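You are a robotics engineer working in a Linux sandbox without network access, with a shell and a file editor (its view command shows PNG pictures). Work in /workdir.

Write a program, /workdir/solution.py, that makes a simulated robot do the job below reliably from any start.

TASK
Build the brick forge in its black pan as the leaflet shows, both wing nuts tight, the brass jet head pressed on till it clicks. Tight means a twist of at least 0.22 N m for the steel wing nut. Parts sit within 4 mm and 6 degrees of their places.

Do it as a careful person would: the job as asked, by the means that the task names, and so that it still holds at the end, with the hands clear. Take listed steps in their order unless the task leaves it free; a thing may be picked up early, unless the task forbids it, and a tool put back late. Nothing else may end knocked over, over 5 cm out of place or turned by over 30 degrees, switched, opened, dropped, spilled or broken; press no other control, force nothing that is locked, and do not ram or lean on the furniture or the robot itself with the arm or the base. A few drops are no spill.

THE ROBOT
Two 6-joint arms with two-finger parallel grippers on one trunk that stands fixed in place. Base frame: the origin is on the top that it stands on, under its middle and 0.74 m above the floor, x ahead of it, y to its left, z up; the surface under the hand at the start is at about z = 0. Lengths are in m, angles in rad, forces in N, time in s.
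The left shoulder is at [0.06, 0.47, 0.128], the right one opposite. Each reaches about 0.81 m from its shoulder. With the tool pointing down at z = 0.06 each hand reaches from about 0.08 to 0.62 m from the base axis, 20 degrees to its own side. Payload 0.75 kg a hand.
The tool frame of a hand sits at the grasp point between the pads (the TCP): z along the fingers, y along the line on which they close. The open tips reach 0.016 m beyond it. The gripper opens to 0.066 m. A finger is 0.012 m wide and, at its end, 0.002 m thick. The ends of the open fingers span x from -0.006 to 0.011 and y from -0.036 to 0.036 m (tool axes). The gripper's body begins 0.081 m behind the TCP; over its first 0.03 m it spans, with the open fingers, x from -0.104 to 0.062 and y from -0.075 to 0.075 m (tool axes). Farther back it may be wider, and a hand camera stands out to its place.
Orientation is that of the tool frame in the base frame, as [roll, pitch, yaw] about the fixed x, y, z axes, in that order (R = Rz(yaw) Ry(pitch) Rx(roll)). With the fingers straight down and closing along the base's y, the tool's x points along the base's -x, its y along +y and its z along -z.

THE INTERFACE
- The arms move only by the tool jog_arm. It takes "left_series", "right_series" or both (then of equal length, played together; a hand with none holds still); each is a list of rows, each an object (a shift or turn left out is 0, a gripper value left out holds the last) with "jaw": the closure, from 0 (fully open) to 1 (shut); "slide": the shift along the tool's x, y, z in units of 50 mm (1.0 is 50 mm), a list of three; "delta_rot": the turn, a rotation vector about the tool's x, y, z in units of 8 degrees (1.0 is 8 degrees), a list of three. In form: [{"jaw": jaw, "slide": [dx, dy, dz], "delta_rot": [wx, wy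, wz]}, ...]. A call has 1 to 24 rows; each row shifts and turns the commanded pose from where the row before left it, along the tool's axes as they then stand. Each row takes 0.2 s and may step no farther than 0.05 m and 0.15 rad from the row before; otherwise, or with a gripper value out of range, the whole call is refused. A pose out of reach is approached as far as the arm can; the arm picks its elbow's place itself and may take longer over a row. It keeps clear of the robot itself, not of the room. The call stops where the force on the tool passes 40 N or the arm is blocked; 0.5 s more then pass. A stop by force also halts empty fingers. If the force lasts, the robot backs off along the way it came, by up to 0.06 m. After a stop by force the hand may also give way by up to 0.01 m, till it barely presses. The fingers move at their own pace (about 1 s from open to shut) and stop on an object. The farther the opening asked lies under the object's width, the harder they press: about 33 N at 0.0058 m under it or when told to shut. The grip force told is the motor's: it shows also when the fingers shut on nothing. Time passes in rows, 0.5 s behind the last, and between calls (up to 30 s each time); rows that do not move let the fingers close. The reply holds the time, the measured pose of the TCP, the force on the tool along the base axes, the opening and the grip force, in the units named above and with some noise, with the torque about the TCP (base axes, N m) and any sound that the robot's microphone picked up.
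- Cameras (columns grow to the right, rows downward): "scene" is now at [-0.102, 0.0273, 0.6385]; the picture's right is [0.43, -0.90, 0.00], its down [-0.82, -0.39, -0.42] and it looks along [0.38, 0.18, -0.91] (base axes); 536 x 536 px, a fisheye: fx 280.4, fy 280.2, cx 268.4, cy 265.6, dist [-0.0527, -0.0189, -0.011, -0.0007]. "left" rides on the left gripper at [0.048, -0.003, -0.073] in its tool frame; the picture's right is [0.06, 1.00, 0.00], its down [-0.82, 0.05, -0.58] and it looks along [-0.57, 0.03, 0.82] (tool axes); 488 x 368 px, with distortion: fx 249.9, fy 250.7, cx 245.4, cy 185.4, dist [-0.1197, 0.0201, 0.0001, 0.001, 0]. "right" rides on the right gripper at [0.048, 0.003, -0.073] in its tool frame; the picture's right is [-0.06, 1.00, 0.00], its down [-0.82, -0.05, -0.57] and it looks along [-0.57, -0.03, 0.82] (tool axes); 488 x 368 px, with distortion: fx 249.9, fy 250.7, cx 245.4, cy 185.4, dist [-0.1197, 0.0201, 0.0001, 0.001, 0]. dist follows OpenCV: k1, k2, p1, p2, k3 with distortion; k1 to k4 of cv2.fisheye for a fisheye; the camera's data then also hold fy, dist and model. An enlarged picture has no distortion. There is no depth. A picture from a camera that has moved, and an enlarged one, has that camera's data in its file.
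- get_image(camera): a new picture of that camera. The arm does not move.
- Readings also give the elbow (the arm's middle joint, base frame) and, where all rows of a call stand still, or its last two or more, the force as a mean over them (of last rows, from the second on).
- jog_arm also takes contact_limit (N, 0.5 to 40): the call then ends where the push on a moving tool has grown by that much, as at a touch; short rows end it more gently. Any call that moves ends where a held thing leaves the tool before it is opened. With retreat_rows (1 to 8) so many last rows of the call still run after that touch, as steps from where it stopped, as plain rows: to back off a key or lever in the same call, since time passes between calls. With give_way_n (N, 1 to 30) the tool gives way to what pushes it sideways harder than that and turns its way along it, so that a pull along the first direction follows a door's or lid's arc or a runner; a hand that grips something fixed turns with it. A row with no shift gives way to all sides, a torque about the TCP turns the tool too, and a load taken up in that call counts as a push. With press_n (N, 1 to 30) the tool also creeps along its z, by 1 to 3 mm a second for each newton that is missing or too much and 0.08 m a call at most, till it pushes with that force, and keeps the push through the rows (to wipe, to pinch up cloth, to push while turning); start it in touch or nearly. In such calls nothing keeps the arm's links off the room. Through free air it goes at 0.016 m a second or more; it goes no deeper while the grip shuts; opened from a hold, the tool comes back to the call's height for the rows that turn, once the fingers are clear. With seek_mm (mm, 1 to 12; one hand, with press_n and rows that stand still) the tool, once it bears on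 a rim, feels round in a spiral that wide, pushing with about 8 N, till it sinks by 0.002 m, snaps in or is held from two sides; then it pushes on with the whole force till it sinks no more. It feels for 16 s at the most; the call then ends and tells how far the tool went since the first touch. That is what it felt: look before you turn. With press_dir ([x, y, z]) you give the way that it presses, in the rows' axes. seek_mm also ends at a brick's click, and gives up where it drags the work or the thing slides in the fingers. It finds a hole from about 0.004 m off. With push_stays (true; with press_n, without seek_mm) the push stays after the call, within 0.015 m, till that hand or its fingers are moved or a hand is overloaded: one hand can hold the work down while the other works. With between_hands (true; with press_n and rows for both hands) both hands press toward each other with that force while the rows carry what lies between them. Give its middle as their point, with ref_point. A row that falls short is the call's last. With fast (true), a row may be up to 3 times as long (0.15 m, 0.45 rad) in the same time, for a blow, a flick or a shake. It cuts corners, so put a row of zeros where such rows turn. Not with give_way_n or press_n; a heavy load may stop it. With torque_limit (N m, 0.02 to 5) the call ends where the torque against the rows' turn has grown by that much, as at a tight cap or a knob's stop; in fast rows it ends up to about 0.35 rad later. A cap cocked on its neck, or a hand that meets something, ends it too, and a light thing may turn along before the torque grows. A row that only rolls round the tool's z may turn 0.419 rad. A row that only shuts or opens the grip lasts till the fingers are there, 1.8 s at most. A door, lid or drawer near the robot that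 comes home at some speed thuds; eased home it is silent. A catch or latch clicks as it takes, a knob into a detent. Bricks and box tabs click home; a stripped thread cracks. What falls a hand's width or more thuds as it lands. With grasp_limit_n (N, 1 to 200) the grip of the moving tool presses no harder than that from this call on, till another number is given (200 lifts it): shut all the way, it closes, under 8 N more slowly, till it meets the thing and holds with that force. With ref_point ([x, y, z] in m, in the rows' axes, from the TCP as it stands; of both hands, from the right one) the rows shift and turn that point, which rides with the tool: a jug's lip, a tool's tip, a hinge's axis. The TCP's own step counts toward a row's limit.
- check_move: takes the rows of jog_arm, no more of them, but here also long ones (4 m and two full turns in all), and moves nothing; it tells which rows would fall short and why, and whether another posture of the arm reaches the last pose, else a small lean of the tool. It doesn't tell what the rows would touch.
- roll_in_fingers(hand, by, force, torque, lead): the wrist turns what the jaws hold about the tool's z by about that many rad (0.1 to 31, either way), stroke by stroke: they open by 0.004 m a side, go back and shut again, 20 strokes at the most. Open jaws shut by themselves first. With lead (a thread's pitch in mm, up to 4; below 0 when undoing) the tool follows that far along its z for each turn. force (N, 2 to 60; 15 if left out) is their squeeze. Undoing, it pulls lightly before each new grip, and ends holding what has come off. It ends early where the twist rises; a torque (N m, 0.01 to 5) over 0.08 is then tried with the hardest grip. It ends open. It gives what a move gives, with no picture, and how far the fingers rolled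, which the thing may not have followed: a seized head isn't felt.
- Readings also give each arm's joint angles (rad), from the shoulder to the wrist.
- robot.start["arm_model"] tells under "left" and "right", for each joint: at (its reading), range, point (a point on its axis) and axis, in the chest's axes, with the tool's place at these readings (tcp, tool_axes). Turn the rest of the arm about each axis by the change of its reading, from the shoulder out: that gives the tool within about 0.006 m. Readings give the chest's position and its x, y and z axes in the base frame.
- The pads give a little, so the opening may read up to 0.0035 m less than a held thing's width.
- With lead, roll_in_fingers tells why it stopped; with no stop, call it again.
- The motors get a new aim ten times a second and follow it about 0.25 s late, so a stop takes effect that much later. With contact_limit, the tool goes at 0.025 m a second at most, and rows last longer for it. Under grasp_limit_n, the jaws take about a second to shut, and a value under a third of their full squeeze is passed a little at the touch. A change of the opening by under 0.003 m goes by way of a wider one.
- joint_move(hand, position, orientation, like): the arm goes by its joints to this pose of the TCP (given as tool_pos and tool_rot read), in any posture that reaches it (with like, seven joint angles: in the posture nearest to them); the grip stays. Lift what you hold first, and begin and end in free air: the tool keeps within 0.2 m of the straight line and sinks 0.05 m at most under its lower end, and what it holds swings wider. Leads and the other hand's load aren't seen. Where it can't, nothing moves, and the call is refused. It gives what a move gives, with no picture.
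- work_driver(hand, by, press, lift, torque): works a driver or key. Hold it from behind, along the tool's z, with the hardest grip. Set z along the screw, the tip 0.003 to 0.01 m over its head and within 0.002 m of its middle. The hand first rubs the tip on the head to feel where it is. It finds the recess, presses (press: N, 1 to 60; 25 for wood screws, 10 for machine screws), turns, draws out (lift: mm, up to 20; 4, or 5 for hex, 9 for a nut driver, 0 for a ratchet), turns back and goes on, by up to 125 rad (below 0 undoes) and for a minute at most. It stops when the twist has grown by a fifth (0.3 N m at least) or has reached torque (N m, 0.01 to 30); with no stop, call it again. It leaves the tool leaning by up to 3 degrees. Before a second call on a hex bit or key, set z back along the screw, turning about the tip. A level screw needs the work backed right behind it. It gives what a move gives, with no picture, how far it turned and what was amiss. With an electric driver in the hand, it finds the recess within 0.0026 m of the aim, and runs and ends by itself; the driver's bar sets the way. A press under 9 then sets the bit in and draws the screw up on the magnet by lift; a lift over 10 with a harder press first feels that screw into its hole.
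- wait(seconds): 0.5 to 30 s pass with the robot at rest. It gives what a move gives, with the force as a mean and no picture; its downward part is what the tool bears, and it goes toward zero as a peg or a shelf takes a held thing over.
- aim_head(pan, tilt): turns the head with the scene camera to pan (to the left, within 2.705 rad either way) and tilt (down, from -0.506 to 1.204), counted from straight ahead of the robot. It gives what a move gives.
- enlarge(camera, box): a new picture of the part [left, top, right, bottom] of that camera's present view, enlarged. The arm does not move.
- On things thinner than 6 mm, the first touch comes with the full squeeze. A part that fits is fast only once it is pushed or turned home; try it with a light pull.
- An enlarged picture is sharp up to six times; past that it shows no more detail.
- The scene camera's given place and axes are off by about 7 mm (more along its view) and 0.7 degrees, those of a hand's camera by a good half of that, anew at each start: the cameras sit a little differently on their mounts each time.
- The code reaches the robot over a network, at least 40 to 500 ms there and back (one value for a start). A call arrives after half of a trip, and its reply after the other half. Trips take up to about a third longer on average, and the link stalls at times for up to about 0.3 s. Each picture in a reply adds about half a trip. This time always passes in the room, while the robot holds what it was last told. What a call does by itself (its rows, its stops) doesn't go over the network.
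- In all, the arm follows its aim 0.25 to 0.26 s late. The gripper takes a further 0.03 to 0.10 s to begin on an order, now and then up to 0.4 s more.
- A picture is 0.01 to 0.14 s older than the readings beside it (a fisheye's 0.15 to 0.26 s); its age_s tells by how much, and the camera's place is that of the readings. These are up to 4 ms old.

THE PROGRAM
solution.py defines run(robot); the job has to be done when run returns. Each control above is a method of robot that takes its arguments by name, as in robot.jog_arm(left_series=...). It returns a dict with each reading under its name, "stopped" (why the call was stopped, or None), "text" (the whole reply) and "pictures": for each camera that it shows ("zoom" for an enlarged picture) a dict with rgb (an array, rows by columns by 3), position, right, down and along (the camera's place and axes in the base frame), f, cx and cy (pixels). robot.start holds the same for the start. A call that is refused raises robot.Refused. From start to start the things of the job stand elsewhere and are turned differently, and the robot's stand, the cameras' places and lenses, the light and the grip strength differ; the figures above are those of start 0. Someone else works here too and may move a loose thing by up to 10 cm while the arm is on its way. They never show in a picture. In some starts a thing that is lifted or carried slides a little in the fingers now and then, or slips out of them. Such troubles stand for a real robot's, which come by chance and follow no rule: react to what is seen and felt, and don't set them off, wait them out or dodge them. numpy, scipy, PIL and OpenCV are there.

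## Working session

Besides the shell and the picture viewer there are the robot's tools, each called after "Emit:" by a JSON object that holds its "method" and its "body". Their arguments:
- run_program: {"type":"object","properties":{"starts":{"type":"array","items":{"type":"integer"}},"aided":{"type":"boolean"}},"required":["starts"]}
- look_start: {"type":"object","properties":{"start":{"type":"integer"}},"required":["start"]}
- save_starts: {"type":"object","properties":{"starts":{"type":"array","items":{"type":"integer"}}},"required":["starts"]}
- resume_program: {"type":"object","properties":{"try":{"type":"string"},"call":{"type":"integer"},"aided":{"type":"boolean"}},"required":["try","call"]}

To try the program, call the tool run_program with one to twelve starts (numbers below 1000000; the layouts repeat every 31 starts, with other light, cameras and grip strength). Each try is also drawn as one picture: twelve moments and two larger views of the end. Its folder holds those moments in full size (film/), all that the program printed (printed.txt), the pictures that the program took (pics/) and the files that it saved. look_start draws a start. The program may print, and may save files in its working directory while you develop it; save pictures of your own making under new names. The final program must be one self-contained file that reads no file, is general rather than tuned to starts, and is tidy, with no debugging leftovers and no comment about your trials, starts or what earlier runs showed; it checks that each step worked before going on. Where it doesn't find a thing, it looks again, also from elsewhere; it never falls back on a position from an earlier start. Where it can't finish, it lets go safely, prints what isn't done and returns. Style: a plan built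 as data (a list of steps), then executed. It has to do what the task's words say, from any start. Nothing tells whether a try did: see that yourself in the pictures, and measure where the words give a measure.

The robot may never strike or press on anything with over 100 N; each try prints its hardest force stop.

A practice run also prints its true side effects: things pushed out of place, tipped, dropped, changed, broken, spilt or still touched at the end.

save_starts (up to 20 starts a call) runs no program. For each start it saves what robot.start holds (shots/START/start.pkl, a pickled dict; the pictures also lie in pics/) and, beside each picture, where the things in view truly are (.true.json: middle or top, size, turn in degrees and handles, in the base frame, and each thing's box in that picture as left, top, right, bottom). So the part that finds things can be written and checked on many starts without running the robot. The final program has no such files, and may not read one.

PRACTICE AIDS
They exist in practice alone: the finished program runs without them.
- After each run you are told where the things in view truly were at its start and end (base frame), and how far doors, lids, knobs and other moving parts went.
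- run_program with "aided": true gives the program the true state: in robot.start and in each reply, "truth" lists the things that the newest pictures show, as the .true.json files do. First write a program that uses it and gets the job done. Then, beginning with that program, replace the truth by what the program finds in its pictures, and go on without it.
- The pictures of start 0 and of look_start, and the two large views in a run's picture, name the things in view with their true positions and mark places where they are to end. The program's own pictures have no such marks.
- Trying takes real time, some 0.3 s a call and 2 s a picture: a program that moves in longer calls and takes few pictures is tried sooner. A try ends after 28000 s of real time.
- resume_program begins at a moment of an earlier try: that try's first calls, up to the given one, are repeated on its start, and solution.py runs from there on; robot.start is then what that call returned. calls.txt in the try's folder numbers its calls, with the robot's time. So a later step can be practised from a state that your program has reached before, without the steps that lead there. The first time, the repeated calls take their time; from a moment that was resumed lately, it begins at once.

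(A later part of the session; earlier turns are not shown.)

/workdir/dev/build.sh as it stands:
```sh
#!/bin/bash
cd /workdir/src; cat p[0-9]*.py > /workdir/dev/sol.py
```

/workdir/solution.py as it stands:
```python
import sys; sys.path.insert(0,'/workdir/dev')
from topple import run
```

```bash
cd /workdir; sed -n 1,310p src/p7*.py
```

```text
# ---------------------------------------------------------------- looking

HOVER = 0.06
PARKED = {side: tool_pose(p + (0.22, 0.04 * np.sign(p[1]), 0.19), np.sign(p[1]) * 0.18) for side, p in SHOULDERS.items()}
# Where a hand searches from: its distance from the shoulder, and its bearing, yaw and lean toward the middle (degrees).
LOOKOUTS = [[(0.52, 28, 85, 20)], [(0.25, 0, 0, 0), (0.44, 10, 70, 0), (0.44, 40, 20, 0), (0.3, 70, 100, 0)]]
SIGHTED = spread(np.array([5, 5, 0.2]), np.array([0.1, 0.1, 6]))
NUDGED = spread(np.array([3, 3, 0.2]), np.array([0.1, 0.1, 3]))
PROPPED = spread(3, 7)
SLIDE = spread(np.array([4, 0.2, 4]), np.array([0.7, 5, 1.0]))
YAWS = {kind: np.arange(*degrees) * DEG for kind, degrees in dict(
    brick=(0, 180, 7.5), tube=(0, 1), jet=(0, 1), pan=(-30, 31, 5), leaflet=(-30, 31, 3)).items()}


class Eyes:
    """Keeps the belief about the world up to date."""

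    def __init__(self, robot):
        self.robot, self.world = robot, World(robot)
        self.arms, self.lens = self.world.arms, robot.start['pictures']['scene']
        self.frames = {side: (0, 0, *np.shape(robot.start['pictures'][side]['rgb'])[1::-1]) for side in self.arms}
        self.placed = []

    def loose(self):
        return [name for name in self.world.poses if name not in self.placed and name not in self.world.holder]

    def missing(self):
        return [name for name in PARTS if name not in self.world.poses]

    def scene_view(self, points, least=90):
        """An enlarged picture of the scene camera that holds these points."""
        lens, Q = self.lens, apply(inv(self.world.at('scene')), points)
        angle = np.arctan2(np.hypot(Q[:, 0], Q[:, 1]), Q[:, 2])
        radius = lens['f'] * angle * np.polyval(np.r_[lens['dist'][::-1], 1], angle ** 2)
        pixels = unit(Q[:, :2]) * radius[:, None] + (lens['cx'], lens['cy'])
        middle, half = (pixels.max(0) + pixels.min(0)) / 2, max(np.ptp(pixels, axis=0).max() + 12, least) / 2
        return self.world.picture('scene', np.r_[middle - half, middle + half])

    def table_views(self):
        return [self.scene_view(np.array(list(itertools.product(xs, ys, (0, 0.09)))))
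                for xs in ((0.27, 0.68), (-0.04, 0.3)) for ys in ((0.14, 0.59), (-0.25, 0.25), (-0.59, -0.14))]

    def hand_view(self, side):
        return self.world.picture(side, self.frames[side])

    def outline(self, names):
        return np.vstack([apply(self.world.at(name), solid.edges[0]) for name in names for solid in SHAPES[PARTS[name]]])

    def study(self, view, names):
        """Measures the named parts in a view; returns the fits of those that show."""
        fits = {name: self.world.measure(view, name) for name in names}
        return {name: fit for name, fit in fits.items() if fit}

    def weigh(self, name, views):
        """Measures a part in the views, in the order that suits them all best.  Above zero: it is there."""
        before, results = self.world.belief(), []
        for order in itertools.permutations(views):
            self.world.believe(before)
            fits = [fit for view in order for fit in self.study(view, [name]).values()]
            results.append((sum(fit.count * (fit.share - 0.5) for fit in fits), self.world.belief()))
            if all(fit.share > 0.7 for fit in fits):
                break
        score, belief = max(results, key=lambda row: row[0])
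        self.world.believe(belief)
        return score

    def look(self, side, name, also=()):
        """Looks at a part with this hand's camera and the scene camera.  Tells whether it is where expected."""
        views = [self.hand_view(side), self.scene_view(self.outline([name, *also]))]
        for view in views:
            self.study(view, [other for other in self.placed if other != name])
        return self.weigh(name, views) > 0

    def expect(self, side, name):
        """Looks at a loose part, and forgets its place if it is not there."""
        if not self.look(side, name):
            self.world.forget(name)
            raise Trouble(f'the {name} is not where it should be')

    def vacated(self, names):
        """Those of the named things in whose place the scene camera sees the bare table."""
        if not names:
            return []
        clues = Clues(self.scene_view(self.outline(names)), self.world.scene('scene', names))
        gone = [name for name in names if clues.vacant(self.world.at(name), PARTS[name])]
        return gone if len(names) == 1 else [name for name in gone if self.vacated([name])]

    def spots(self):
        """Points of the table, or of the holder's plate, where a thing may stand."""
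        grid = np.mgrid[-0.09:0.74:0.004, -0.64:0.64:0.004].reshape(2, -1).T
        terrain = Terrain([(self.world.at('pan'), HOLDER[:1])] if 'pan' in self.world.poses else [], 0)
        return np.c_[grid, terrain.heights[tuple(terrain.cells(grid).T)]]

    def find(self, names, views):
        """Searches the views for things whose place is not known, wherever they may stand."""
        world, spots = self.world, self.spots()
        for view in views:
            view.T = world.at(view.camera)
        sources = [Clues(view, world.scene(view.camera)) for view in views] if names else []
        for name in names:
            kind, best = PARTS[name], (1.0 if name == 'leaflet' else 1.28, None, None)
            found = [(*sighting, clues) for clues in sources
                     for sighting in clues.sightings(kind, spots, YAWS.get(kind, YAWS['brick']))]
            for _, T, clues in sorted(found, key=lambda row: -row[0])[:8]:
                world.put(name, T, SIGHTED)
                fit = world.measure(clues.view, name, need=np.inf)
                if fit and fit.share > 0.5:
                    T = T @ twist(fit.motion)
                    best = max(best, (fit.share + clues.support(T, kind), T, clues.view), key=lambda row: row[0])
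                world.forget(name)
            _, T, view = best
            if view:
                height = spots[np.linalg.norm(spots[:, :2] - T[:2, 3], axis=1).argmin(), 2]
                world.put(name, planar(*T[:2, 3], heading(T), height), SIGHTED)
                world.measure(view, name)
                for clues in sources:
                    clues.view.T = world.at(clues.view.camera)
                    clues.add(world.at(name), SHAPES[kind])


# ---------------------------------------------------------------- moving

MARGINS = 0.032, 0.022, 0.015, 0.01     # a route keeps the widest of these that the arm's reach allows


class Mover(Eyes):
    """Moves the hands, with what they hold, by the belief about the world."""

    def obstacles(self, but=()):
        return self.world.part_solids(but) + ([(self.world.at('pan'), SHED)] if 'pan' in self.world.poses else [])

    def held(self, side):
        return [name for name, holder in self.world.holder.items() if holder == side]

    def carried_points(self, side):
        return np.vstack([finger_points(self.arms[side].opening), PALM_SKIN]
                         + [apply(self.world.poses[name], SKINS[PARTS[name]]) for name in self.held(side)])

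    def follow(self, side, Ts, **options):
        stopped = self.arms[side].follow(self.world.joints(side, Ts), **options)
        if stopped:
            raise Trouble(f'the {side} arm was {stopped}')

    def move(self, side, goal, step, **options):
        self.follow(side, line(self.world.tool(side), eased(side, goal), step), **options)

    def travel(self, side, goal):
        """Takes the hand, and what it holds, over and around everything to the tool pose goal."""
        arm = self.arms[side]
        arm.sync()
        if not within_reach(side, self.world.tool(side)):
            arm.follow([arm.q.clip(LIMITS[0] + 0.08, LIMITS[1] - 0.08)])
        held, start = self.held(side), self.world.tool(side)
        obstacles = self.obstacles(held) + self.world.hand_solids(OTHER[side])
        for room in MARGINS:
            found = list(routes(side, start, eased(side, goal), self.carried_points(side), Terrain(obstacles, 0.8 * room), room,
                                cruise=0.15 if room > 0.02 and not held else 0))
            if found:
                break
        else:
            raise Trouble(f'no way for the {side} hand')
        up, across, down = found[-1]
        stride = 1 if held else int(room / 0.01)
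        for leg in (up, across[::-stride][::-1], down):
            if np.abs(leg[-1] - self.world.tool(side)).max() > 0.004 or len(leg) > 2:
                self.follow(side, leg)

    def park(self, side):
        if np.linalg.norm(self.world.tool(side)[:3, 3] - PARKED[side][:3, 3]) > 0.06:
            self.travel(side, PARKED[side])

    def foot(self, side):
        """Points in the tool's frame that matter most when the hand goes down: the held part's foot, or the fingertips."""
        for name in self.held(side):
            x, y, _ = SHAPES[PARTS[name]][0].half
            return apply(self.world.poses[name], [(a * x, b * y, 0) for a in (-0.8, 0.8) for b in (-0.8, 0.8)])
        return np.array([(x, y, 0.01) for x in (-0.02, 0.02) for y in (-0.02, 0.02)])

    def miss(self, side, goal):
        """How far the foot is from its place at the tool pose goal; height counts less."""
        foot = self.foot(side)
        return np.linalg.norm((apply(goal, foot) - apply(self.world.tool(side), foot)) * (1, 1, 0.3), axis=1).max()

    def nudge(self, side, goal, free=True):
        """A short move of the foot toward goal with the least travel of the joints, sparing the sticky shoulder."""
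        arm, T, frames = self.arms[side], self.world.tool(side), self.world.links(side)[0]
        here, there = apply(T, self.foot(side)), apply(goal, self.foot(side))
        weights = np.r_[np.tile((0.5, 0.5, 0.3), 4), np.full(3, 0.06)]
        A = weights[:, None] * np.vstack([screws(frames, p)[:3] for p in here] + [screws(frames, 0 * Z)[3:]])
        b = weights * np.r_[(there - here).ravel(), rotvec(goal[:3, :3] @ T[:3, :3].T)]
        damping = np.full(6, 0.02 ** 2)
        change = np.linalg.solve(A.T @ A + np.diag(damping), A.T @ b)
        if -0.3 * DEG < change[1] * arm.way[1] < 0 or change[1] < 0 and arm.overloaded():
            damping[1] = 1e3
            change = np.linalg.solve(A.T @ A + np.diag(damping), A.T @ b)
        rows = int(np.abs(there - here).max() / 0.003) + 1
        stopped = arm.follow(np.linspace(arm.q, arm.q + change, rows + 1)[1:], free)
        if stopped:
            raise Trouble(f'the {side} arm was {stopped}')

    def bring(self, side, goal, tolerance, tries=8):
        """Moves the tool straight to goal and corrects it until the foot is there."""
        goal = eased(side, goal)
        if np.abs(goal - self.world.tool(side)).max() > 0.012:
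            self.move(side, goal, 0.01)
        for _ in range(tries):
            if self.miss(side, goal) < tolerance:
                return
            self.nudge(side, goal)

    def look_from(self, side, p, yaw, lean=0.0):
        """A picture of the hand's camera from high over the table, or None where the hand cannot get there."""
        self.park(OTHER[side])
        goal = tool_pose(p, yaw, lean)
        if not within_reach(side, goal) or clearance(goal[None], self.carried_points(side), self.obstacles())[0] < 0.025:
            return None
        self.travel(side, goal)
        return self.hand_view(side)

    def calibrate(self, side):
        """Learns the errors of an arm and its camera from looks at the pan."""
        centre = self.world.at('pan')[:3, 3]
        bearing = np.arctan2(*(centre - SHOULDERS[side])[1::-1])
        for swing, lean in ((-70, 0), (0, 15), (70, 0)):
            yaw = bearing + swing * DEG
            view = self.look_from(side, centre - rot(bearing * Z) @ X * 0.09 - rot(yaw * Z) @ X * 0.07 + 0.2 * Z, yaw, lean * DEG)
            if view:
                self.study(view, self.placed)

    def survey(self):
        """Looks over the whole table, with the hands out of the way, for whatever is missing or has moved."""
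        for side in self.arms:
            self.park(side)
        for name in self.vacated(self.loose()):
            self.world.forget(name)
        if self.missing():
            views = self.table_views()
            self.find([name for name in self.missing() if name == 'pan'], views)
            self.find(self.missing(), views)

    def search(self):
        """Looks for what is still missing with the hands' cameras."""
        for lookouts in LOOKOUTS:
            for side, shoulder in SHOULDERS.items():
                for distance, bearing, yaw, lean in lookouts:
                    inward = -np.sign(shoulder[1]) * DEG
                    p = shoulder * (1, 1, 0) + rot(inward * bearing * Z) @ X * distance + 0.21 * Z
                    view = self.look_from(side, p, inward * yaw, lean * DEG) if self.missing() else None
                    if view:
                        self.study(view, self.placed)
                        self.find(self.missing(), [view])


# ---------------------------------------------------------------- picking and setting down

# Width between the pads, height of the TCP over the part's foot, shifts along the part, mass,
# whether the pads meet something round, and the number of turns that leave the part the same.
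Kind = namedtuple('Kind', 'width grip_z shifts mass round symmetry')
KINDS = dict(tile=Kind(0.052, 0.026, (0,), 0.39, False, 2), back=Kind(0.032, 0.075, (0,), 0.3, False, 2),
             wall=Kind(0.032, 0.075, (0, -0.008, -0.016), 0.35, False, 2), door=Kind(0.032, 0.060, (0,), 0.25, False, 2),
             roof=Kind(0.0284, 0.049, (0,), 0.6, True, 2), nut=Kind(2 * HUB_R, 0.0195, (0,), 0.03, False, 2),
             tube=Kind(0.021, 0.097, (0,), 0.1, True, 12), jet=Kind(0.03, 0.024, (0,), 0.1, True, 12))
LEANS = np.array([0, 10, 20, 27, 34, 41, 48, -15, -27, -34]) * DEG

# A part of this kind goes to the pose place in the frame of the part base.  It comes by way of lead @ place,
# and would first meet a rim at the height touch over its place.  The hand may lean by the angles leans.
Step = namedtuple('Step', 'title action kind base place lead touch leans', defaults=(None,) * 5 + (LEANS,))
# One way to do a step: the part, the hand, its opening and its pose in the part's frame, and the place with the part's turn.
Task = namedtuple('Task', 'cost name side opening tool base place lead touch')


def cheapest(tasks):
    return min(filter(None, tasks), key=lambda task: task.cost, default=None)


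class Job(Mover):
    """Picks parts up and sets them down."""

    def __init__(self, robot):
        super().__init__(robot)
        self.done, self.tried = [], []      # the tasks of the steps done, and those begun for the present one
        self.turned = {}                    # how far each nut has been turned on its rod

    def grasps(self, step):
        """Tool poses in the part's frame, and their costs."""
        spec = KINDS[step.kind]
        yaws = np.arange(0, 360, 30 if spec.round else 180) * DEG
        options = list(itertools.product(yaws, step.leans, spec.shifts))
        return (np.array([turn(Z, yaw) @ tool_pose((dx * np.sign(lean), 0, spec.grip_z), 0, lean) for yaw, lean, dx in options]),
                np.array([abs(lean) + (lean < 0) * 0.5 + (lean > 0.8) * 0.2 - 15 * dx for _, lean, dx in options]))

    def rate(self, side, Ts, opening, obstacles):
        """Cost of standing at each tool pose: it grows near obstacles and limits, and is infinite at them."""
        q, cost = backward(side, Ts), np.full(len(Ts), np.inf)
        k = np.flatnonzero(within_reach(side, Ts))
        if len(k):
            gap = np.minimum(clearance(Ts[k], finger_points(opening), obstacles, 0.01),
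                             clearance(Ts[k], PALM_SKIN, obstacles, 0.016) - 0.006)
            cost[k] = (np.where(gap < 0.001, np.inf, np.maximum(0.01 - gap, 0) * 150)
                       + np.maximum(0.75 - q[k, 2], 0) * 3 + np.maximum(np.abs(q[k, 5]) - 2.5, 0))
        return cost

    def drawn_out(self, name, source):
        """Where a part at source has to be slid to before it can be lifted: out from under the pan's plate."""
        plate, points = (self.world.at('pan'), SHAPES['pan'][:1]), SKINS[PARTS[name]]
        low = points[apply(source, points)[:, 2] < FLOOR_Z - 0.001]
        over = Terrain([plate], 0.006)
        if not len(low) or Terrain([plate], 0.003).headroom(source, low) > -0.003:
            return source
        others = [(T, [solid for solid in solids if solid is not plate[1][0]]) for T, solids in self.obstacles([name])]
```

```bash
cd /workdir; sed -n 311,620p src/p7*.py
```

```text
        best = np.inf, source
        for angle in np.arange(0, 360, 15) * DEG:
            Ts = pose(p=np.outer(np.arange(1, 26) * 0.004, rot(angle * Z) @ X)) @ source
            clear = np.flatnonzero(over.headroom(Ts, low) > -0.003)
            if len(clear):
                gap = clearance(Ts[:clear[0] + 1], points, others, 0.01)
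                best = min(best, (0.004 * clear[0] - 4 * gap.min() - 4 * gap[-1], Ts[clear[0]]), key=lambda row: row[0])
        return best[1]

    def taking(self, step, name, source, obstacles):
        """For each hand, the cost of each grasp of the part at the pose source, and the opening to come with."""
        (tools, costs), width, free, found = self.grasps(step), KINDS[step.kind].width, self.drawn_out(name, source), {}
        openings = np.minimum(width + np.array([0.02, 0.008]), OPEN)
        for side in self.arms:
            stops = [source @ tools, eased(side, source @ tools @ shift(z=-HOVER))] + [free @ tools] * (free is not source)
            rates = np.max([[self.rate(side, Ts, opening, obstacles) for opening in openings] for Ts in stops], 0) + [[0], [0.5]]
            rates += strain(side, backward(side, free @ tools), KINDS[step.kind].mass)
            again = sum(np.abs(tools - old.tool).max((1, 2)) < 0.2 for old in self.tried if (old.name, old.side) == (name, side))
            found[side] = costs + rates.min(0) + 0.25 * again, openings[rates.argmin(0)]
        return found

    def access(self, name, source, obstacles):
        """Cost of the easiest grasp of the part at the pose source."""
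        return min(costs.min() for costs, _ in self.taking(Step('', None, PARTS[name]), name, source, obstacles).values())

    def choose(self, step, name, source):
        """The best Task that takes the part from the pose source to the step's place, or None."""
        spec, base, tools, tasks = KINDS[step.kind], self.world.at(step.base), self.grasps(step)[0], []
        obstacles, free = self.obstacles([name]), self.drawn_out(name, source)
        for side, (costs, openings) in self.taking(step, name, source, obstacles).items():
            k = np.flatnonzero(np.isfinite(costs))
            for i in range(spec.symmetry if len(k) else 0):
                place = step.place @ turn(Z, 2 * np.pi * i / spec.symmetry)
                there, before = base @ place @ tools[k], eased(side, base @ step.lead @ place @ tools[k])
                total = costs[k] + strain(side, backward(side, there), spec.mass) + np.max(
                    [self.rate(side, Ts, spec.width + 0.008, obstacles) for Ts in (there, before, eased(side, there @ shift(z=-0.04)))], 0)
                tasks += [Task(cost, name, side, openings[j], tools[j], step.base, place, step.lead, step.touch)
                          for cost, j in zip(total, k) if np.isfinite(cost)]
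        terrain = Terrain(obstacles, 0.8 * MARGINS[-1]) if tasks else None
        for task in sorted(tasks, key=lambda task: task.cost)[:12]:
            hand = np.vstack([finger_points(task.opening), PALM_SKIN])
            trips = ((free @ task.tool, eased(task.side, base @ task.lead @ task.place @ task.tool),
                      np.vstack([finger_points(spec.width), PALM_SKIN, apply(inv(task.tool), SKINS[step.kind])])),
                     (PARKED[task.side], eased(task.side, source @ task.tool @ shift(z=-HOVER)), hand))
            if all(any(routes(task.side, *trip, terrain, MARGINS[-1])) for trip in trips):
                return task
        return None

    def table_steps(self, name, near, count):
        """Steps that set a part down on roomy spots of the table, those near the given point first."""
        kind, pan = PARTS[name], self.world.at('pan')
        grid = np.mgrid[0.11:0.56:0.03, -0.36:0.37:0.03, 0:np.pi:np.pi / 4].reshape(3, -1).T
        Ts = np.array([planar(*row) for row in grid])
        room = clearance(Ts, SKINS[kind][::3], self.obstacles([name]) + [(pan @ shift(z=-0.02), SHAPES['pan'][:1])], 0.05)
        cost, steps = np.where(room > 0.015, np.linalg.norm(grid[:, :2] - near[:2], axis=1) - 4 * room, np.inf), []
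        while len(steps) < count and np.isfinite(cost.min()):
            k = cost.argmin()
            steps.append(Step('', None, kind, 'pan', inv(pan) @ Ts[k], shift(z=0.02), 0.0))
            cost += np.where(np.arange(len(grid)) == k, np.inf, 0.05 * (np.abs(grid - grid[k]).max(1) < 0.07))
        return steps

    def detour(self, name, onward):
        """The best Task that sets the part down elsewhere on the table; its cost includes onward(its new pose)."""
        tasks, source = [], self.world.at(name)
        middles = [self.table_steps(name, np.array([0.2, 0.2 * shoulder[1]]), 14) for shoulder in SHOULDERS.values()]
        for stop in itertools.chain(*zip(*middles)) if np.isfinite(self.access(name, source, self.obstacles([name]))) else ():
            cost = onward(self.world.at('pan') @ stop.place)
            task = self.choose(stop, name, source) if np.isfinite(cost) else None
            tasks += [task._replace(cost=task.cost + cost)] if task else []
            if len(tasks) == 6:
                break
        return cheapest(tasks)

    def aside(self, name, ghosts=()):
        """The Task that takes a part to where it is easy to pick up again and leaves the ghosts room, or None."""
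        obstacles = self.obstacles([name]) + list(ghosts)
        return self.detour(name, lambda T: self.access(name, T, obstacles))

    def preliminary(self, step, name):
        """The Task that has to come first where the step cannot be done, or not well, with the part as it lies."""
        source = self.world.at(name)
        if np.isfinite(self.access(name, source, self.obstacles([name]))):
            return self.detour(name, lambda T: getattr(self.choose(step, name, T), 'cost', np.inf) + 0.3)
        return cheapest(self.aside(other) for other in self.loose() if other != name and PARTS[other] in KINDS
                        and np.isfinite(self.access(name, source, self.obstacles([name, other]))))

    def fetch(self, step):
        """Picks up a part for the step.  First it may be set down elsewhere, or a neighbour be moved out of the way."""
        for rounds in range(4):
            names = [name for name in self.loose() if PARTS[name] == step.kind]
            direct = cheapest(self.choose(step, name, self.world.at(name)) for name in names)
            if direct and (rounds or direct.cost < 1.6):
                return self.pick(direct)
            task = cheapest([direct] + [self.preliminary(step, name) for name in names])
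            if not task:
                break
            if task is direct:
                return self.pick(direct)
            self.set_down(self.pick(task))
        raise Trouble(f'no {step.kind} can be reached' if names else f'no {step.kind} is in sight')

    def pick(self, task):
        world, name, side = self.world, task.name, task.side
        arm, spec = self.arms[side], KINDS[PARTS[name]]
        self.tried.append(task)
        self.park(OTHER[side])
        arm.grip(task.opening)
        self.travel(side, world.at(name) @ task.tool @ shift(z=-HOVER))
        propped = clearance(world.at(name)[None], SKINS[PARTS[name]], [(world.at('pan'), HOLDER)])[0] < 0.005
        world.loosen(name, PROPPED if propped else NUDGED)
        self.expect(side, name)
        for other in self.vacated([other for other in self.loose() if other != name]):
            raise Trouble(f'the {other} has been moved')
        for back, tolerance in ((0.035, 0.0015), (0, 0.001)):
            self.bring(side, world.at(name) @ task.tool @ shift(z=-back), tolerance)
            fit = self.study(self.hand_view(side), [name]).get(name)
            if not fit or fit.share < 0.55:
                self.expect(side, name)
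        self.close_on(name, side)
        self.slide_out(task)
        arm.load = spec.mass
        self.move(side, shift(z=0.015) @ world.tool(side), 0.005)
        self.check_hold(task)
        return task

    def slide_out(self, task):
        """Draws a gripped part along the table until nothing is over it."""
        for beyond in (0.004, 0.01, 0.016, 0.022):
            source = self.world.at(task.name)
            way = (self.drawn_out(task.name, source) - source)[:3, 3]
            if not way.any():
                return
            self.move(task.side, pose(p=way + beyond * unit(way)) @ self.world.tool(task.side), 0.003, free=False)
            self.check_hold(task)
        raise Trouble(f'the {task.name} is stuck under the pan')

    def close_on(self, name, side):
        arm = self.arms[side]
        arm.grip(0)
        arm.rest()
        if not self.grips(name, side):
            self.world.forget(name)
            raise Trouble(f'the fingers did not close on the {name}')
        self.world.hand_over(name, side)
        self.world.loosen(name, spread(1.2, 1.0))

    def grips(self, name, side):
        return -0.005 < self.arms[side].opening - KINDS[PARTS[name]].width < 0.003

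    def check_hold(self, task, also=()):
        """Measures anew how the part sits between the pads."""
        name, A = task.name, adjoint(inv(self.world.poses[task.name]))
        self.world.loosen(name, A @ SLIDE @ A.T + spread(0, 3 * Z) * KINDS[PARTS[name]].round)
        if not self.grips(name, task.side) or not self.look(task.side, name, also):
            raise Trouble(f'the {name} does not sit in the hand as it did')

    def see_in_hand(self, name, side):
        """Finds out how a part sits between the pads after it has slid or swung far."""
        world, held, found = self.world, self.world.poses[name], []
        views = [self.hand_view(side), self.scene_view(apply(world.tool(side), 0.1 * np.vstack([np.eye(3), -np.eye(3)])))]
        A = adjoint(inv(held))
        world.loosen(name, A @ SLIDE @ A.T)
        for angle, slid in itertools.product(np.arange(-72, 73, 12) * DEG, (0, 0.01)):
            world.poses[name] = turn(Y, angle) @ pose(p=-slid * held[:3, 2]) @ held
            fits = [world.measure(view, name, need=np.inf) for view in views]
            found.append((sum(fit.count * (fit.share - 0.5) for fit in fits if fit), world.poses[name]))
        score, best = max(found, key=lambda row: row[0])
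        world.poses[name] = best if score > 0 else held
        for view in views if score > 0 else ():
            self.study(view, [name])

    def tool_for(self, task, by=np.eye(4)):
        """The tool pose that has the held part at its place, moved by a motion in the frame of its base."""
        return self.world.at(task.base) @ by @ task.place @ inv(self.world.poses[task.name])

    def offset(self, task):
        """The shift of the part's middle from its place, and the turn, in the axes of the place."""
        middle = shift(*SHAPES[PARTS[task.name]][0].middle)
        error = untwist(inv(self.world.at(task.base) @ task.place @ middle) @ self.world.at(task.name) @ middle)
        return error[:3], error[3:] * (1, 1, KINDS[PARTS[task.name]].symmetry == 2)

    def lower(self, task, press=0.002):
        """Carries the held part over its place, lines it up and lets it down until it bears."""
        side = task.side
        self.travel(side, self.tool_for(task, task.lead))
        self.check_hold(task, ['pan'])
        self.bring(side, self.tool_for(task, task.lead), 0.002)
        for _ in range(3):
            self.bring(side, self.tool_for(task, shift(z=task.touch + 0.01)), 0.001)
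            if not self.look(side, task.name, ['pan']):
                self.check_hold(task, ['pan'])
            self.bring(side, self.tool_for(task, shift(z=task.touch + 0.004)), 0.0006)
            self.move(side, self.tool_for(task, shift(z=-press)), 0.003, free=False)
            if self.offset(task)[0][2] > 0.0015:
                self.move(side, self.tool_for(task, shift(z=-press - 0.003)), 0.003, free=False)
                self.check_hold(task, ['pan'])
            if self.offset(task)[0][2] < 0.0025:
                return
        raise Trouble(f'the {task.name} does not go down into its place')

    def let_go(self, name, side, opening):
        self.world.hand_over(name, None)
        self.arms[side].unload()
        self.arms[side].grip(opening)

    def release(self, name, side):
        self.let_go(name, side, KINDS[PARTS[name]].width + 0.008)
        self.arms[side].rest()
        self.world.loosen(name, spread(2, 2))
        self.move(side, self.world.tool(side) @ shift(z=-0.05), 0.008)

    def set_down(self, task):
        """Puts a held part on a spot of the table."""
        self.travel(task.side, self.tool_for(task, task.lead))
        self.check_hold(task)
        self.bring(task.side, self.tool_for(task, shift(z=0.005)), 0.002)
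        self.move(task.side, self.tool_for(task, shift(z=-0.003)), 0.002, free=False)
        self.release(task.name, task.side)
        self.world.seat(task.name, task.base, task.place, NUDGED)
        self.expect(task.side, task.name)

    def sits(self, task):
        shifted, turned = map(np.linalg.norm, self.offset(task))
        return shifted < 0.0037 and turned < 5 * DEG

    def confirm(self, task):
        """Looks whether the part that was let go sits in its place."""
        if not self.look(task.side, task.name, ['pan']) or not self.sits(task):
            raise Trouble(f'the {task.name} is not seen in its place')

    def arrived(self, step):
        """The Task of a part that has come to sit in the step's place although the attempt broke off, or None."""
        world, task = self.world, self.tried[-1]
        goal = world.at(step.base) @ step.place
        if PARTS[task.name] != step.kind or task.name in world.poses and np.linalg.norm((world.at(task.name) - goal)[:3, 3]) > 0.04:
            return None
        view = self.scene_view(np.vstack([self.outline(['pan']), apply(goal, SKINS[step.kind])]))
        self.study(view, self.placed)
        before, found = world.belief(), []
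        for yaw in np.arange(0, 180, 20) * DEG if step.kind == 'nut' else (0, np.pi):
            world.believe(before)
            world.seat(task.name, step.base, step.place @ turn(Z, yaw), PROPPED)
            fit = world.measure(view, task.name)
            found.append((fit.share if fit else 0, world.belief()))
        share, belief = max(found, key=lambda row: row[0])
        world.believe(belief if share > 0.65 else before)
        if share > 0.65:
            yaw = heading(inv(goal) @ world.at(task.name))
            task = task._replace(base=step.base, place=step.place @ turn(Z, yaw if step.kind == 'nut' else yaw - wrap(yaw, np.pi)))
            return task if self.sits(task) else None
        return None

    def recover(self):
        """After a trouble: frees the hands safely and looks again."""
        for side, arm in self.arms.items():
            arm.rest()
            for name in self.held(side):
                if name in self.placed:
                    self.let_go(name, side, OPEN)
                elif self.grips(name, side):
                    self.put_away(name, side)
                else:
                    self.world.forget(name)
                    arm.load = 0
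            if np.linalg.norm(self.world.tool(side)[:3, 3] - PARKED[side][:3, 3]) > 0.06:
                arm.grip(min(arm.opening + 0.008, OPEN))
                back = eased(side, self.world.tool(side) @ shift(z=-0.04))
                if within_reach(side, back):
                    self.move(side, back, 0.008)
        self.survey()

    def put_away(self, name, side):
        """Sets a held part down: straight down if it is just over the table, else on the nearest spot that suits the hand."""
        self.see_in_hand(name, side)
        tool, points = inv(self.world.poses[name]), SKINS[PARTS[name]]
        now, width = self.world.at(name), KINDS[PARTS[name]].width
        height = apply(now, points)[:, 2].min()
        goal = shift(z=-height) @ now @ tool
        if height > 0.02:
            lean, stops = rotvec(rot(-heading(now) * Z) @ now[:3, :3]), self.table_steps(name, now[:3, 3], 80)
            for share, stop, yaw in itertools.product((0, 0.5, 1), stops, (0, np.pi)):
                R = rot(yaw * Z) @ rot(share * lean)
                goal = self.world.at('pan') @ stop.place @ pose(R, -(points @ R[2]).min() * Z) @ tool
                if self.rate(side, np.array([goal, stop.lead @ goal]), width + 0.02, self.obstacles([name])).max() < 0.5:
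                    break
            else:
                raise Trouble(f'no room for the {name}')
            self.travel(side, stop.lead @ goal)
            self.bring(side, shift(z=0.005) @ goal, 0.002)
        self.move(side, shift(z=-0.003) @ goal, 0.002, free=False)
        self.release(name, side)
        self.world.forget(name)
```

```bash
cd /workdir; cat src/p8*.py; cat dev/harness.py
```

```text
# ---------------------------------------------------------------- the steps

NUT_START_Z, NUT_SEAT_Z = ROD_Z - 0.0045, ROOF_Z + STRAP_Z
RUN_DOWN = 33.5     # turn from the start of the thread that leaves a nut just over the strap
STROKE_END = 2.6    # of the last joint, either way
CAUGHT = 6.5        # N of pull that a nut withstands only on its thread
TIGHT = 0.6         # N m as read; this includes the joint's own friction
DOOR_Z = 0.055


def make_room(job, step):
    """Moves away the parts that the growing forge would wall in."""
    bare = job.obstacles([name for name in job.loose() if PARTS[name] in KINDS])
    ghosts, frames = [], dict(pan=job.world.at('pan'))
    for later in (later for later in PLAN if later.lead is not None):
        for name in (name for name in job.loose() if PARTS[name] == later.kind):
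            now, then = (job.access(name, job.world.at(name), obstacles) for obstacles in (bare, bare + ghosts))
            task = job.aside(name, ghosts) if then > max(now + 0.5, 1.6) else None
            if task:
                job.set_down(job.pick(task))
        frames[later.kind] = frames[later.base] @ later.place
        ghosts.append((frames[later.kind], SHAPES[later.kind]))


def set_in(job, step):
    """Lets a part down into its place."""
    task = job.fetch(step)
    job.lower(task)
    job.release(task.name, task.side)
    job.confirm(task)
    return task


def start_nut(job, step):
    """Sets a nut on its rod and gives it its first turn; a light pull tells that the thread has caught."""
    task = job.fetch(step)
    side, arm = task.side, job.arms[task.side]
    task = task._replace(place=task.place @ turn(Z, job.world.joints(side, job.tool_for(task))[5] + STROKE_END))
    job.travel(side, job.tool_for(task, task.lead))
    for press in (0.003, 0.005, 0.007):
        job.bring(side, job.tool_for(task, shift(z=task.touch + 0.01)), 0.001)
        job.check_hold(task, ['pan'])
        job.bring(side, job.tool_for(task, shift(z=task.touch + 0.003)), 0.0006)
        job.move(side, job.tool_for(task, shift(z=-press)), 0.002, free=False)
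        if arm.roll(2 * STROKE_END, 0.23):
            raise Trouble(f'the {task.name} does not turn')
        before = job.world.tool(side)
        for lift in (0.003, 0.005, 0.007):
            job.move(side, shift(z=lift) @ before, 0.002, free=False)
            if arm.force[2] < -CAUGHT:
                job.let_go(task.name, side, OPEN)
                return task
        job.move(side, shift(z=0.015) @ before, 0.003)
        arm.roll(-2 * STROKE_END)
    raise Trouble(f'the thread of the {task.name} does not catch')


def nut_task(job, step):
    """The task by which a nut came onto the step's rod."""
    return next(task for task in job.done if task and np.allclose(task.place[:2, 3], step.place[:2, 3]))


def turn_nut(job, task, angle, doubt=3):
    """Notes that a nut has been screwed down by this angle, give or take doubt (degrees)."""
    yaw = heading(inv(job.world.at('pan')) @ job.world.at(task.name)) - angle
    job.turned[task.name] = job.turned.get(task.name, 2 * STROKE_END) + angle
    height = max(NUT_START_Z - PITCH * job.turned[task.name] / (2 * np.pi), NUT_SEAT_Z)
    job.world.seat(task.name, 'pan', planar(*task.place[:2, 3], yaw, height), spread(np.array([0.4, 0.4, 1]), np.array([1, 1, doubt])))


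def see_wings(job, task):
    """Looks how far a nut has truly followed the fingers."""
    view, found = job.hand_view(task.side), []
    job.world.loosen('roof', spread(0.5, 0.4))
    job.study(view, ['pan', 'roof'])
    for ahead in np.arange(-90, 90, 22.5) * DEG:
        turn_nut(job, task, ahead, 8)
        fit = job.world.measure(view, task.name, need=np.inf)
        found += [(fit.share, ahead - fit.motion[5])] if fit else []
        turn_nut(job, task, -ahead)
    share, ahead = max(found, default=(0, 0))
    if share < 0.6:
        raise Trouble(f'the {task.name} is not seen on its rod')
    turn_nut(job, task, ahead)
    job.study(view, [task.name])


def regrip_nut(job, task):
    """Brings the open hand to a nut on its rod, turned well back, and shuts it on the hub."""
    world, side, arm = job.world, task.side, job.arms[task.side]

    def grasp():
        goals = world.at(task.name) @ turn(Z, np.array([0, np.pi])) @ tool_pose(KINDS['nut'].grip_z * Z)
        return goals[np.argmin(np.abs(world.joints(side, goals)[:, 5] + 1.3))]

    turn_nut(job, task, 0)
    if np.linalg.norm((world.tool(side) - grasp())[:3, 3]) > 0.01:
        job.park(OTHER[side])
        arm.grip(OPEN)
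        job.travel(side, grasp() @ shift(z=-0.035))
        see_wings(job, task)
        job.bring(side, world.tool(side) @ shift(*(inv(world.tool(side)) @ grasp())[:3, 3]), 0.003)
    if arm.roll(world.joints(side, grasp())[5] - arm.q[5]):
        raise Trouble('the open hand met something')
    job.bring(side, grasp(), 0.001, 4)
    arm.grip(0)
    if not job.grips(task.name, side):
        raise Trouble(f'the fingers did not close on the hub of the {task.name}')


def screw(job, task, enough):
    """Screws a nut down by half turns, until it has made enough turns or is tight.  Tells whether it is tight."""
    arm = job.arms[task.side]
    for stroke in range(20):
        regrip_nut(job, task)
        start, far = arm.q[5], job.turned[task.name] + np.pi < RUN_DOWN + 1
        end = min(start + np.pi, 2.9)
        met = arm.roll(end - start, 0.27 if far else 0.14, torque_limit=0.2 if far else 0.12)
        for _ in range(60 if met else 0):
            if abs(arm.torque[2]) > TIGHT or arm.q[5] > end - 0.02:
                break
            arm.roll(0.1 if abs(arm.torque[2]) < 0.35 else 0.035, 0.04)
        tight, slipped = abs(arm.torque[2]) > TIGHT, not job.grips(task.name, task.side)
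        turn_nut(job, task, arm.q[5] - start)
        if met:
            arm.roll(-0.15)
        arm.grip(OPEN)
        if met or slipped or stroke % 4 == 0:
            see_wings(job, task)
        if tight or job.turned[task.name] > enough:
            return tight
    raise Trouble(f'the {task.name} does not get tight')


def run_down(job, step):
    """Runs a nut down to just over the strap.  Tightened alone, it would lever the roof up."""
    task = nut_task(job, step)
    if screw(job, task, RUN_DOWN - np.pi / 2):
        raise Trouble(f'the {task.name} binds above the strap')
    return task


def tighten(job, step):
    """Screws a nut down until it withstands the twist TIGHT, and looks whether it bears on the strap."""
    task = nut_task(job, step)._replace(place=step.place)
    screw(job, task, np.inf)
    job.move(task.side, shift(z=0.035) @ job.world.tool(task.side), 0.01)
    job.world.loosen(task.name, spread(np.array([0, 0, 3]), 0))
    if job.look(task.side, task.name, ['pan']) and job.offset(task)[0][2] > 0.0037:
        raise Trouble(f'the {task.name} binds above the strap')
    return task


def press_on(job, step):
    """Sets the jet head on the tube and presses until it clicks."""
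    task = job.fetch(step)
    side, arm = task.side, job.arms[task.side]
    arm.clicked = False
    job.lower(task)
    seat = job.tool_for(task)
    for depth in np.arange(0.006, 0.04, 0.003):
        if arm.clicked or arm.force[2] > 32:
            break
        job.follow(side, (shift(z=-depth) @ seat)[None], free=False)
    arm.unload()
    if not arm.clicked:
        raise Trouble('the jet head did not click')
    job.release(task.name, task.side)
    return task


def lean_in(job, step):
    """Stands the door in its slot against the outer rim, leaning away from the roof so that the fingers have room."""
    task = job.fetch(step._replace(place=DOOR_LEANING))
    job.lower(task)
    job.move(task.side, job.tool_for(task, shift(-0.006, 0, -0.001)), 0.002, free=False)
    job.release(task.name, task.side)
    job.world.loosen(task.name, spread(2, 6))
    if not job.look(task.side, task.name, ['pan']):
        raise Trouble('the door is not seen in its slot')


def stand_door(job, step):
    """Leans the door into its slot and pushes its top toward the walls with the shut fingers."""
    world = job.world
    if 'door' not in world.poses or np.linalg.norm((inv(world.at('pan')) @ world.at('door') - step.place)[:3, 3]) > 0.006 \
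            or tilt(world.at('door')) > 14 * DEG:
        lean_in(job, step)
    leaning = job.tried[-1]
    task, side = leaning._replace(place=planar(*step.place[:2, 3], heading(leaning.place), FLOOR_Z)), leaning.side
    R = (world.at('pan') @ leaning.place @ leaning.tool)[:3, :3]

    def tips(p):
        return pose(R, p) @ shift(-0.003, 0, -0.016)

    top = apply(world.at('door'), DOOR_Z * Z)
    job.arms[side].grip(0)
    if np.linalg.norm(world.tool(side)[:3, 3] - top) > 0.1:
        job.travel(side, tips(top) @ shift(z=-0.04))
        job.look(side, 'door', ['pan'])
    job.bring(side, tips(top + 0.006 * Z), 0.001)
    job.move(side, tips(top - 0.003 * Z), 0.003, free=False)
    job.move(side, tips(apply(world.at('pan') @ task.place, (DOOR_Z - 0.008) * Z)), 0.002, free=False)
    job.move(side, world.tool(side) @ shift(z=-0.05), 0.008)
    job.arms[side].grip(OPEN)
    world.loosen('door', spread(2, np.array([10, 1, 2])))
    job.look(side, 'door', ['pan'])
    job.park(side)
    job.confirm(task)
    return task


DOOR_LEAN = 17 * DEG
DOOR_LEANING = shift(-0.129 + 0.01 * np.tan(DOOR_LEAN), 0, FLOOR_Z) @ turn(Y, -DOOR_LEAN) @ planar(0.016, 0, np.pi / 2)
UPRIGHT = np.zeros(1)

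PLAN = [
    Step('make room around the pan', make_room),
    Step('lay the hearth tile', set_in, 'tile', 'pan', planar(-0.0165, 0, 0, FLOOR_Z), shift(z=0.028), 0.008),
    Step('stand the back wall', set_in, 'back', 'pan', planar(0.0755, 0, np.pi / 2, FLOOR_Z), shift(z=0.04), 0.016),
    Step('stand the right wall', set_in, 'wall', 'pan', shift(-0.0165, -0.0475, FLOOR_Z), shift(-0.012, 0, 0.04), 0.016),
    Step('stand the left wall', set_in, 'wall', 'pan', shift(-0.0165, 0.0475, FLOOR_Z), shift(-0.012, 0, 0.04), 0.016),
    Step('lay the roof on', set_in, 'roof', 'pan', shift(z=ROOF_Z), shift(z=0.035), 0.016),
    Step('start the left wing nut', start_nut, 'nut', 'pan', shift(0, ROD_Y, NUT_START_Z), shift(z=0.02), 0.0045, UPRIGHT),
    Step('run the left wing nut down', run_down, 'nut', 'pan', shift(0, ROD_Y, NUT_SEAT_Z)),
    Step('start the right wing nut', start_nut, 'nut', 'pan', shift(0, -ROD_Y, NUT_START_Z), shift(z=0.02), 0.0045, UPRIGHT),
    Step('run the right wing nut down', run_down, 'nut', 'pan', shift(0, -ROD_Y, NUT_SEAT_Z)),
    Step('tighten the right wing nut', tighten, 'nut', 'pan', shift(0, -ROD_Y, NUT_SEAT_Z)),
    Step('tighten the left wing nut', tighten, 'nut', 'pan', shift(0, ROD_Y, NUT_SEAT_Z)),
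    Step('tighten the right wing nut again', tighten, 'nut', 'pan', shift(0, -ROD_Y, NUT_SEAT_Z)),
    Step('put the burner tube in', set_in, 'tube', 'roof', shift(z=COLLAR_Z - FLANGE_Z), shift(z=0.07), 0.052),
    Step('press the jet head on', press_on, 'jet', 'tube', shift(z=TUBE_Z - 0.015), shift(z=0.04), 0.015),
    Step('stand the door in its slot', stand_door, 'door', 'pan', planar(-0.1125, 0, np.pi / 2, FLOOR_Z), shift(-0.008, 0, 0.03), 0.01),
]
ATTEMPTS = 6


def prepare(job):
    """Finds everything and learns the errors of both arms."""
    job.robot.aim_head(pan=0, tilt=1.1)
    job.world.head = view_pose(job.robot.get_image(camera='scene')['pictures']['scene'])
    job.survey()
    if 'pan' in job.missing():
        job.search()
    if 'pan' in job.missing():
        raise Trouble('the pan is not in sight')
    job.placed.append('pan')
    for side in ('right', 'left'):
        job.calibrate(side)
    job.search()


def carry_out(job, step):
    """Does one step, with fresh looks and other grasps after a trouble."""
    job.tried = []
    for attempt in range(ATTEMPTS):
        try:
            if attempt:
                job.recover()
            task = job.arrived(step) if job.tried else None
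            if not task:
                if step.lead is not None and not any(PARTS[name] == step.kind for name in job.loose()):
                    job.survey()
                    job.search()
                task = step.action(job, step)
        except (Trouble, job.robot.Refused) as trouble:
            print(f'{step.title}: {trouble}')
        else:
            job.done.append(task)
            job.placed += [task.name] if task and task.name not in job.placed else []
            return
    raise Trouble(f'could not {step.title}')


def run(robot):
    job = Job(robot)
    try:
        prepare(job)
        for step in PLAN:
            carry_out(job, step)
        for side in job.arms:
            job.park(side)
        print('The forge is built.')
    except (Trouble, robot.Refused) as trouble:
        print(f'Stopped: {trouble}.  Not done:', ', '.join(step.title for step in PLAN[len(job.done):]))
        try:
            job.recover()
        except (Trouble, robot.Refused) as trouble:
            print(f'The hands are not clear: {trouble}')
"""wraps the robot for logging; saves overlays and job states"""
import sys; sys.path.insert(0,'/workdir/dev')
from dv import *
import builtins, traceback
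class Log:
    f=None; n=0; t=0; recs=[]
def log(*a):
    if Log.f is None: Log.f=open('log.txt','w')
    builtins.print('[%d %.0f]'%(Log.n,Log.t),*a,file=Log.f,flush=True)
sol.print=log
class Wrap:
    def __init__(s,robot): s._r=robot; s.start=robot.start; s.Refused=robot.Refused; s.truth=robot.start.get('truth')
    def __getattr__(s,name):
        f=getattr(s._r,name)
        def g(**k):
            r=f(**k); Log.n+=1; Log.t=r.get('time_s',Log.t)
            if r.get('truth'): s.truth=r['truth']
            if r.get('stopped'): log('STOPPED',r['stopped'])
            Log.recs.append((Log.n,name,k,{a:b for a,b in r.items() if a!='pictures'}))
            for ln in r['text'].split('\n'):
                if any(w in ln.lower() for w in ('sound','heard','click','thud','crack','short')): log('TEXT',ln[:200])
            return r
        return g
MM=np.r_[[1e3]*3,[1/DEG]*3]
def patch(save=True):
    study=Job.study
    def study2(s,view,names,*a,**k):
        w=s.world
        if save: snapshot(s,view,names)
        fits=study(s,view,names,*a,**k)
        log('look',view.camera,*['| %s %.2f/%d %s'%(n,f.share,f.count,(f.motion*MM).round(1).tolist() if f.share>.3 and np.abs(f.motion*MM).max()>1 else '') for n,f in fits.items()],vs_truth(s,names[-1]) if names[-1]!='pan' else '')
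        if save: cv2.imwrite('v%04d.jpg'%Log.n,overlay(w,view,names,hands=False)[...,::-1])
        return fits
    Job.study=study2
    follow=Arm.follow; Log.moves=[]
    def follow2(s,qs,free=True,**k):
        q0=s.q.copy(); r=follow(s,qs,free,**k)
        Log.moves.append(dict(n=Log.n,side=s.side,q0=q0,aim=np.array(qs)[-1],q=s.q.copy(),cmd=s.command.copy(),way=s.way.copy(),load=s.load,free=free,stop=r,bias=s.bias.copy(),rows=len(qs)))
        e=untwist(inv(pose(p=forward(s.side,s.q)[-1][:3,3]))@forward(s.side,qs[-1])[-1]@inv(pose(forward(s.side,s.q)[-1][:3,:3])))*MM
        log('  mv',s.side,len(qs),'err',e.round(1).tolist(),'F',s.force.tolist(),'' if free else 'contact'); return r
    Arm.follow=follow2
def snapshot(job,view,names):
    r=job.robot; attach(job,None); rgb=view.rgb; lens=job.lens; job.lens={k:v for k,v in lens.items() if k!='rgb'}
    view.rgb=cv2.imencode('.jpg',rgb,[cv2.IMWRITE_JPEG_QUALITY,98,cv2.IMWRITE_JPEG_SAMPLING_FACTOR,cv2.IMWRITE_JPEG_SAMPLING_FACTOR_444])[1]
    pickle.dump((job,view,names),open('s%04d.pkl'%Log.n,'wb')); view.rgb=rgb; attach(job,r)
def snap(run,n):
    job,view,names=pickle.load(open(min(glob.glob('/workdir/runs/%s*'%run),key=len)+'/s%04d.pkl'%n,'rb')); view.rgb=cv2.imdecode(view.rgb,1); view.T=job.world.at(view.camera); return job,view,names
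def checkpoint(job,tag):
    r=job.robot; attach(job,None)
    pickle.dump((job,Log.n),open('state_%s.pkl'%tag,'wb')); attach(job,r); log('CHECKPOINT',tag)
def attach(job,r):
    job.robot=job.world.robot=r
    for a in job.arms.values(): a.robot=r; a.reply={k:v for k,v in a.reply.items() if k!='pictures'}
def restore(path,r):
    job,Log.n=pickle.load(open(path,'rb')); attach(job,r); return job
def guarded(f):
    def run(robot):
        t=time.process_time(); t0=time.strftime('%H:%M:%S')
        try: f(Wrap(robot))
        except Exception: log(traceback.format_exc()); builtins.print(traceback.format_exc()[-600:])
        pickle.dump((Log.recs,getattr(Log,'moves',None)),open('recs.pkl','wb')); builtins.print('cpu %.0f sim %.0f calls %d wall %s-%s'%(time.process_time()-t,Log.t,Log.n,t0,time.strftime('%H:%M:%S')))
    return run
def aided_start(robot):
    job=Job(robot); w=job.world
    put_truth(w,robot.start['truth'])
    return job

def full(resume=None,stop=None):
    """the whole program with a log; resume=(run,tag) goes on from a checkpoint"""
    patch(); carry=sol.carry_out
    def carry2(job,step):
        if stop is not None and len(job.done)>=stop: raise SystemError('stop')
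        log('STEP',step.title)
        try: carry(job,step)
        except Trouble as e:
            if 'tighten' not in step.title: raise
            sol.print('FAILED',e); job.done.append(None); job.recover()
        checkpoint(job,len(job.done))
        t=job.done[-1]
        if t: o=job.offset(t); log('OFFSET',t.name,(o[0]*1e3).round(1).tolist(),(o[1]/DEG).round(1).tolist(),job.turned)
    sol.carry_out=carry2
    pick=Job.pick
    def pick2(s,t):
        log('PICK',t.name,t.side,'cost %.1f lean %.0f open %.3f'%(t.cost,np.arcsin(t.tool[2,0])/DEG,t.opening),'at',s.world.at(t.name)[:3,3].round(3).tolist(),'%.0f'%(heading(s.world.at(t.name))/DEG)); return pick(s,t)
    Job.pick=pick2
    def pr(*a): log('PRINT',*a); builtins.print('[%d]'%Log.n,*a)
    sol.print=pr
    def go(robot):
        if not resume: return sol.run(robot)
        job=restore(min(glob.glob('/workdir/runs/%s*'%resume[0]),key=len)+'/state_%s.pkl'%resume[1],robot)
        for a in job.arms.values(): a.read(robot.start)
        job.frames={s:(0,0,488,368) for s in job.arms}
        for step in sol.PLAN[len(job.done):]: sol.carry_out(job,step)
        for side in job.arms: job.park(side)
    return guarded(go)
def vs_truth(job,name):
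    tr=getattr(job.robot,'truth',None)
    c=[t for t in tr or [] if t['name'] in KIND and KIND[t['name']][0]==PARTS[name]]
    if not c or name not in job.world.poses: return ''
    pts=apply(job.world.at(name),np.vstack([s.edges[0] for s in SHAPES[PARTS[name]]])); loc=np.vstack([s.edges[0] for s in SHAPES[PARTS[name]]])
    mid=apply(job.world.at(name),(loc.max(0)+loc.min(0))/2); t=min(c,key=lambda t:np.linalg.norm(mid-t['centre']))
    return ' TRUE d%s tilt %s/%.0f'%(((mid-t['centre'])*1e3).round().astype(int).tolist(),t['tilt'],tilt(job.world.at(name))/DEG)
_recs={}
def rundir(run): return min(glob.glob('/workdir/runs/%s*'%run),key=len)
def recs(run):
    if run not in _recs: _recs[run]=pickle.load(open(rundir(run)+'/recs.pkl','rb'))[0]
    return _recs[run]
def pic(run,n):
    """the View of the enlarge call n"""
    es=[r for r in recs(run) if r[1]=='enlarge']; k=[r[0] for r in es].index(n)
    f=sorted(glob.glob(rundir(run)+'/pics/*_zoom.png'),key=lambda f:int(os.path.basename(f).split('_')[0]))[k]
    p=json.load(open(f[:-3]+'json')); p['rgb']=cv2.imread(f)[...,::-1].copy(); return View(es[k][2]['camera'],p)
```

```bash
cd /workdir; bash dev/build.sh; cp dev/sol.py solution.py; wc -l solution.py
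```

```text
1884 solution.py
```

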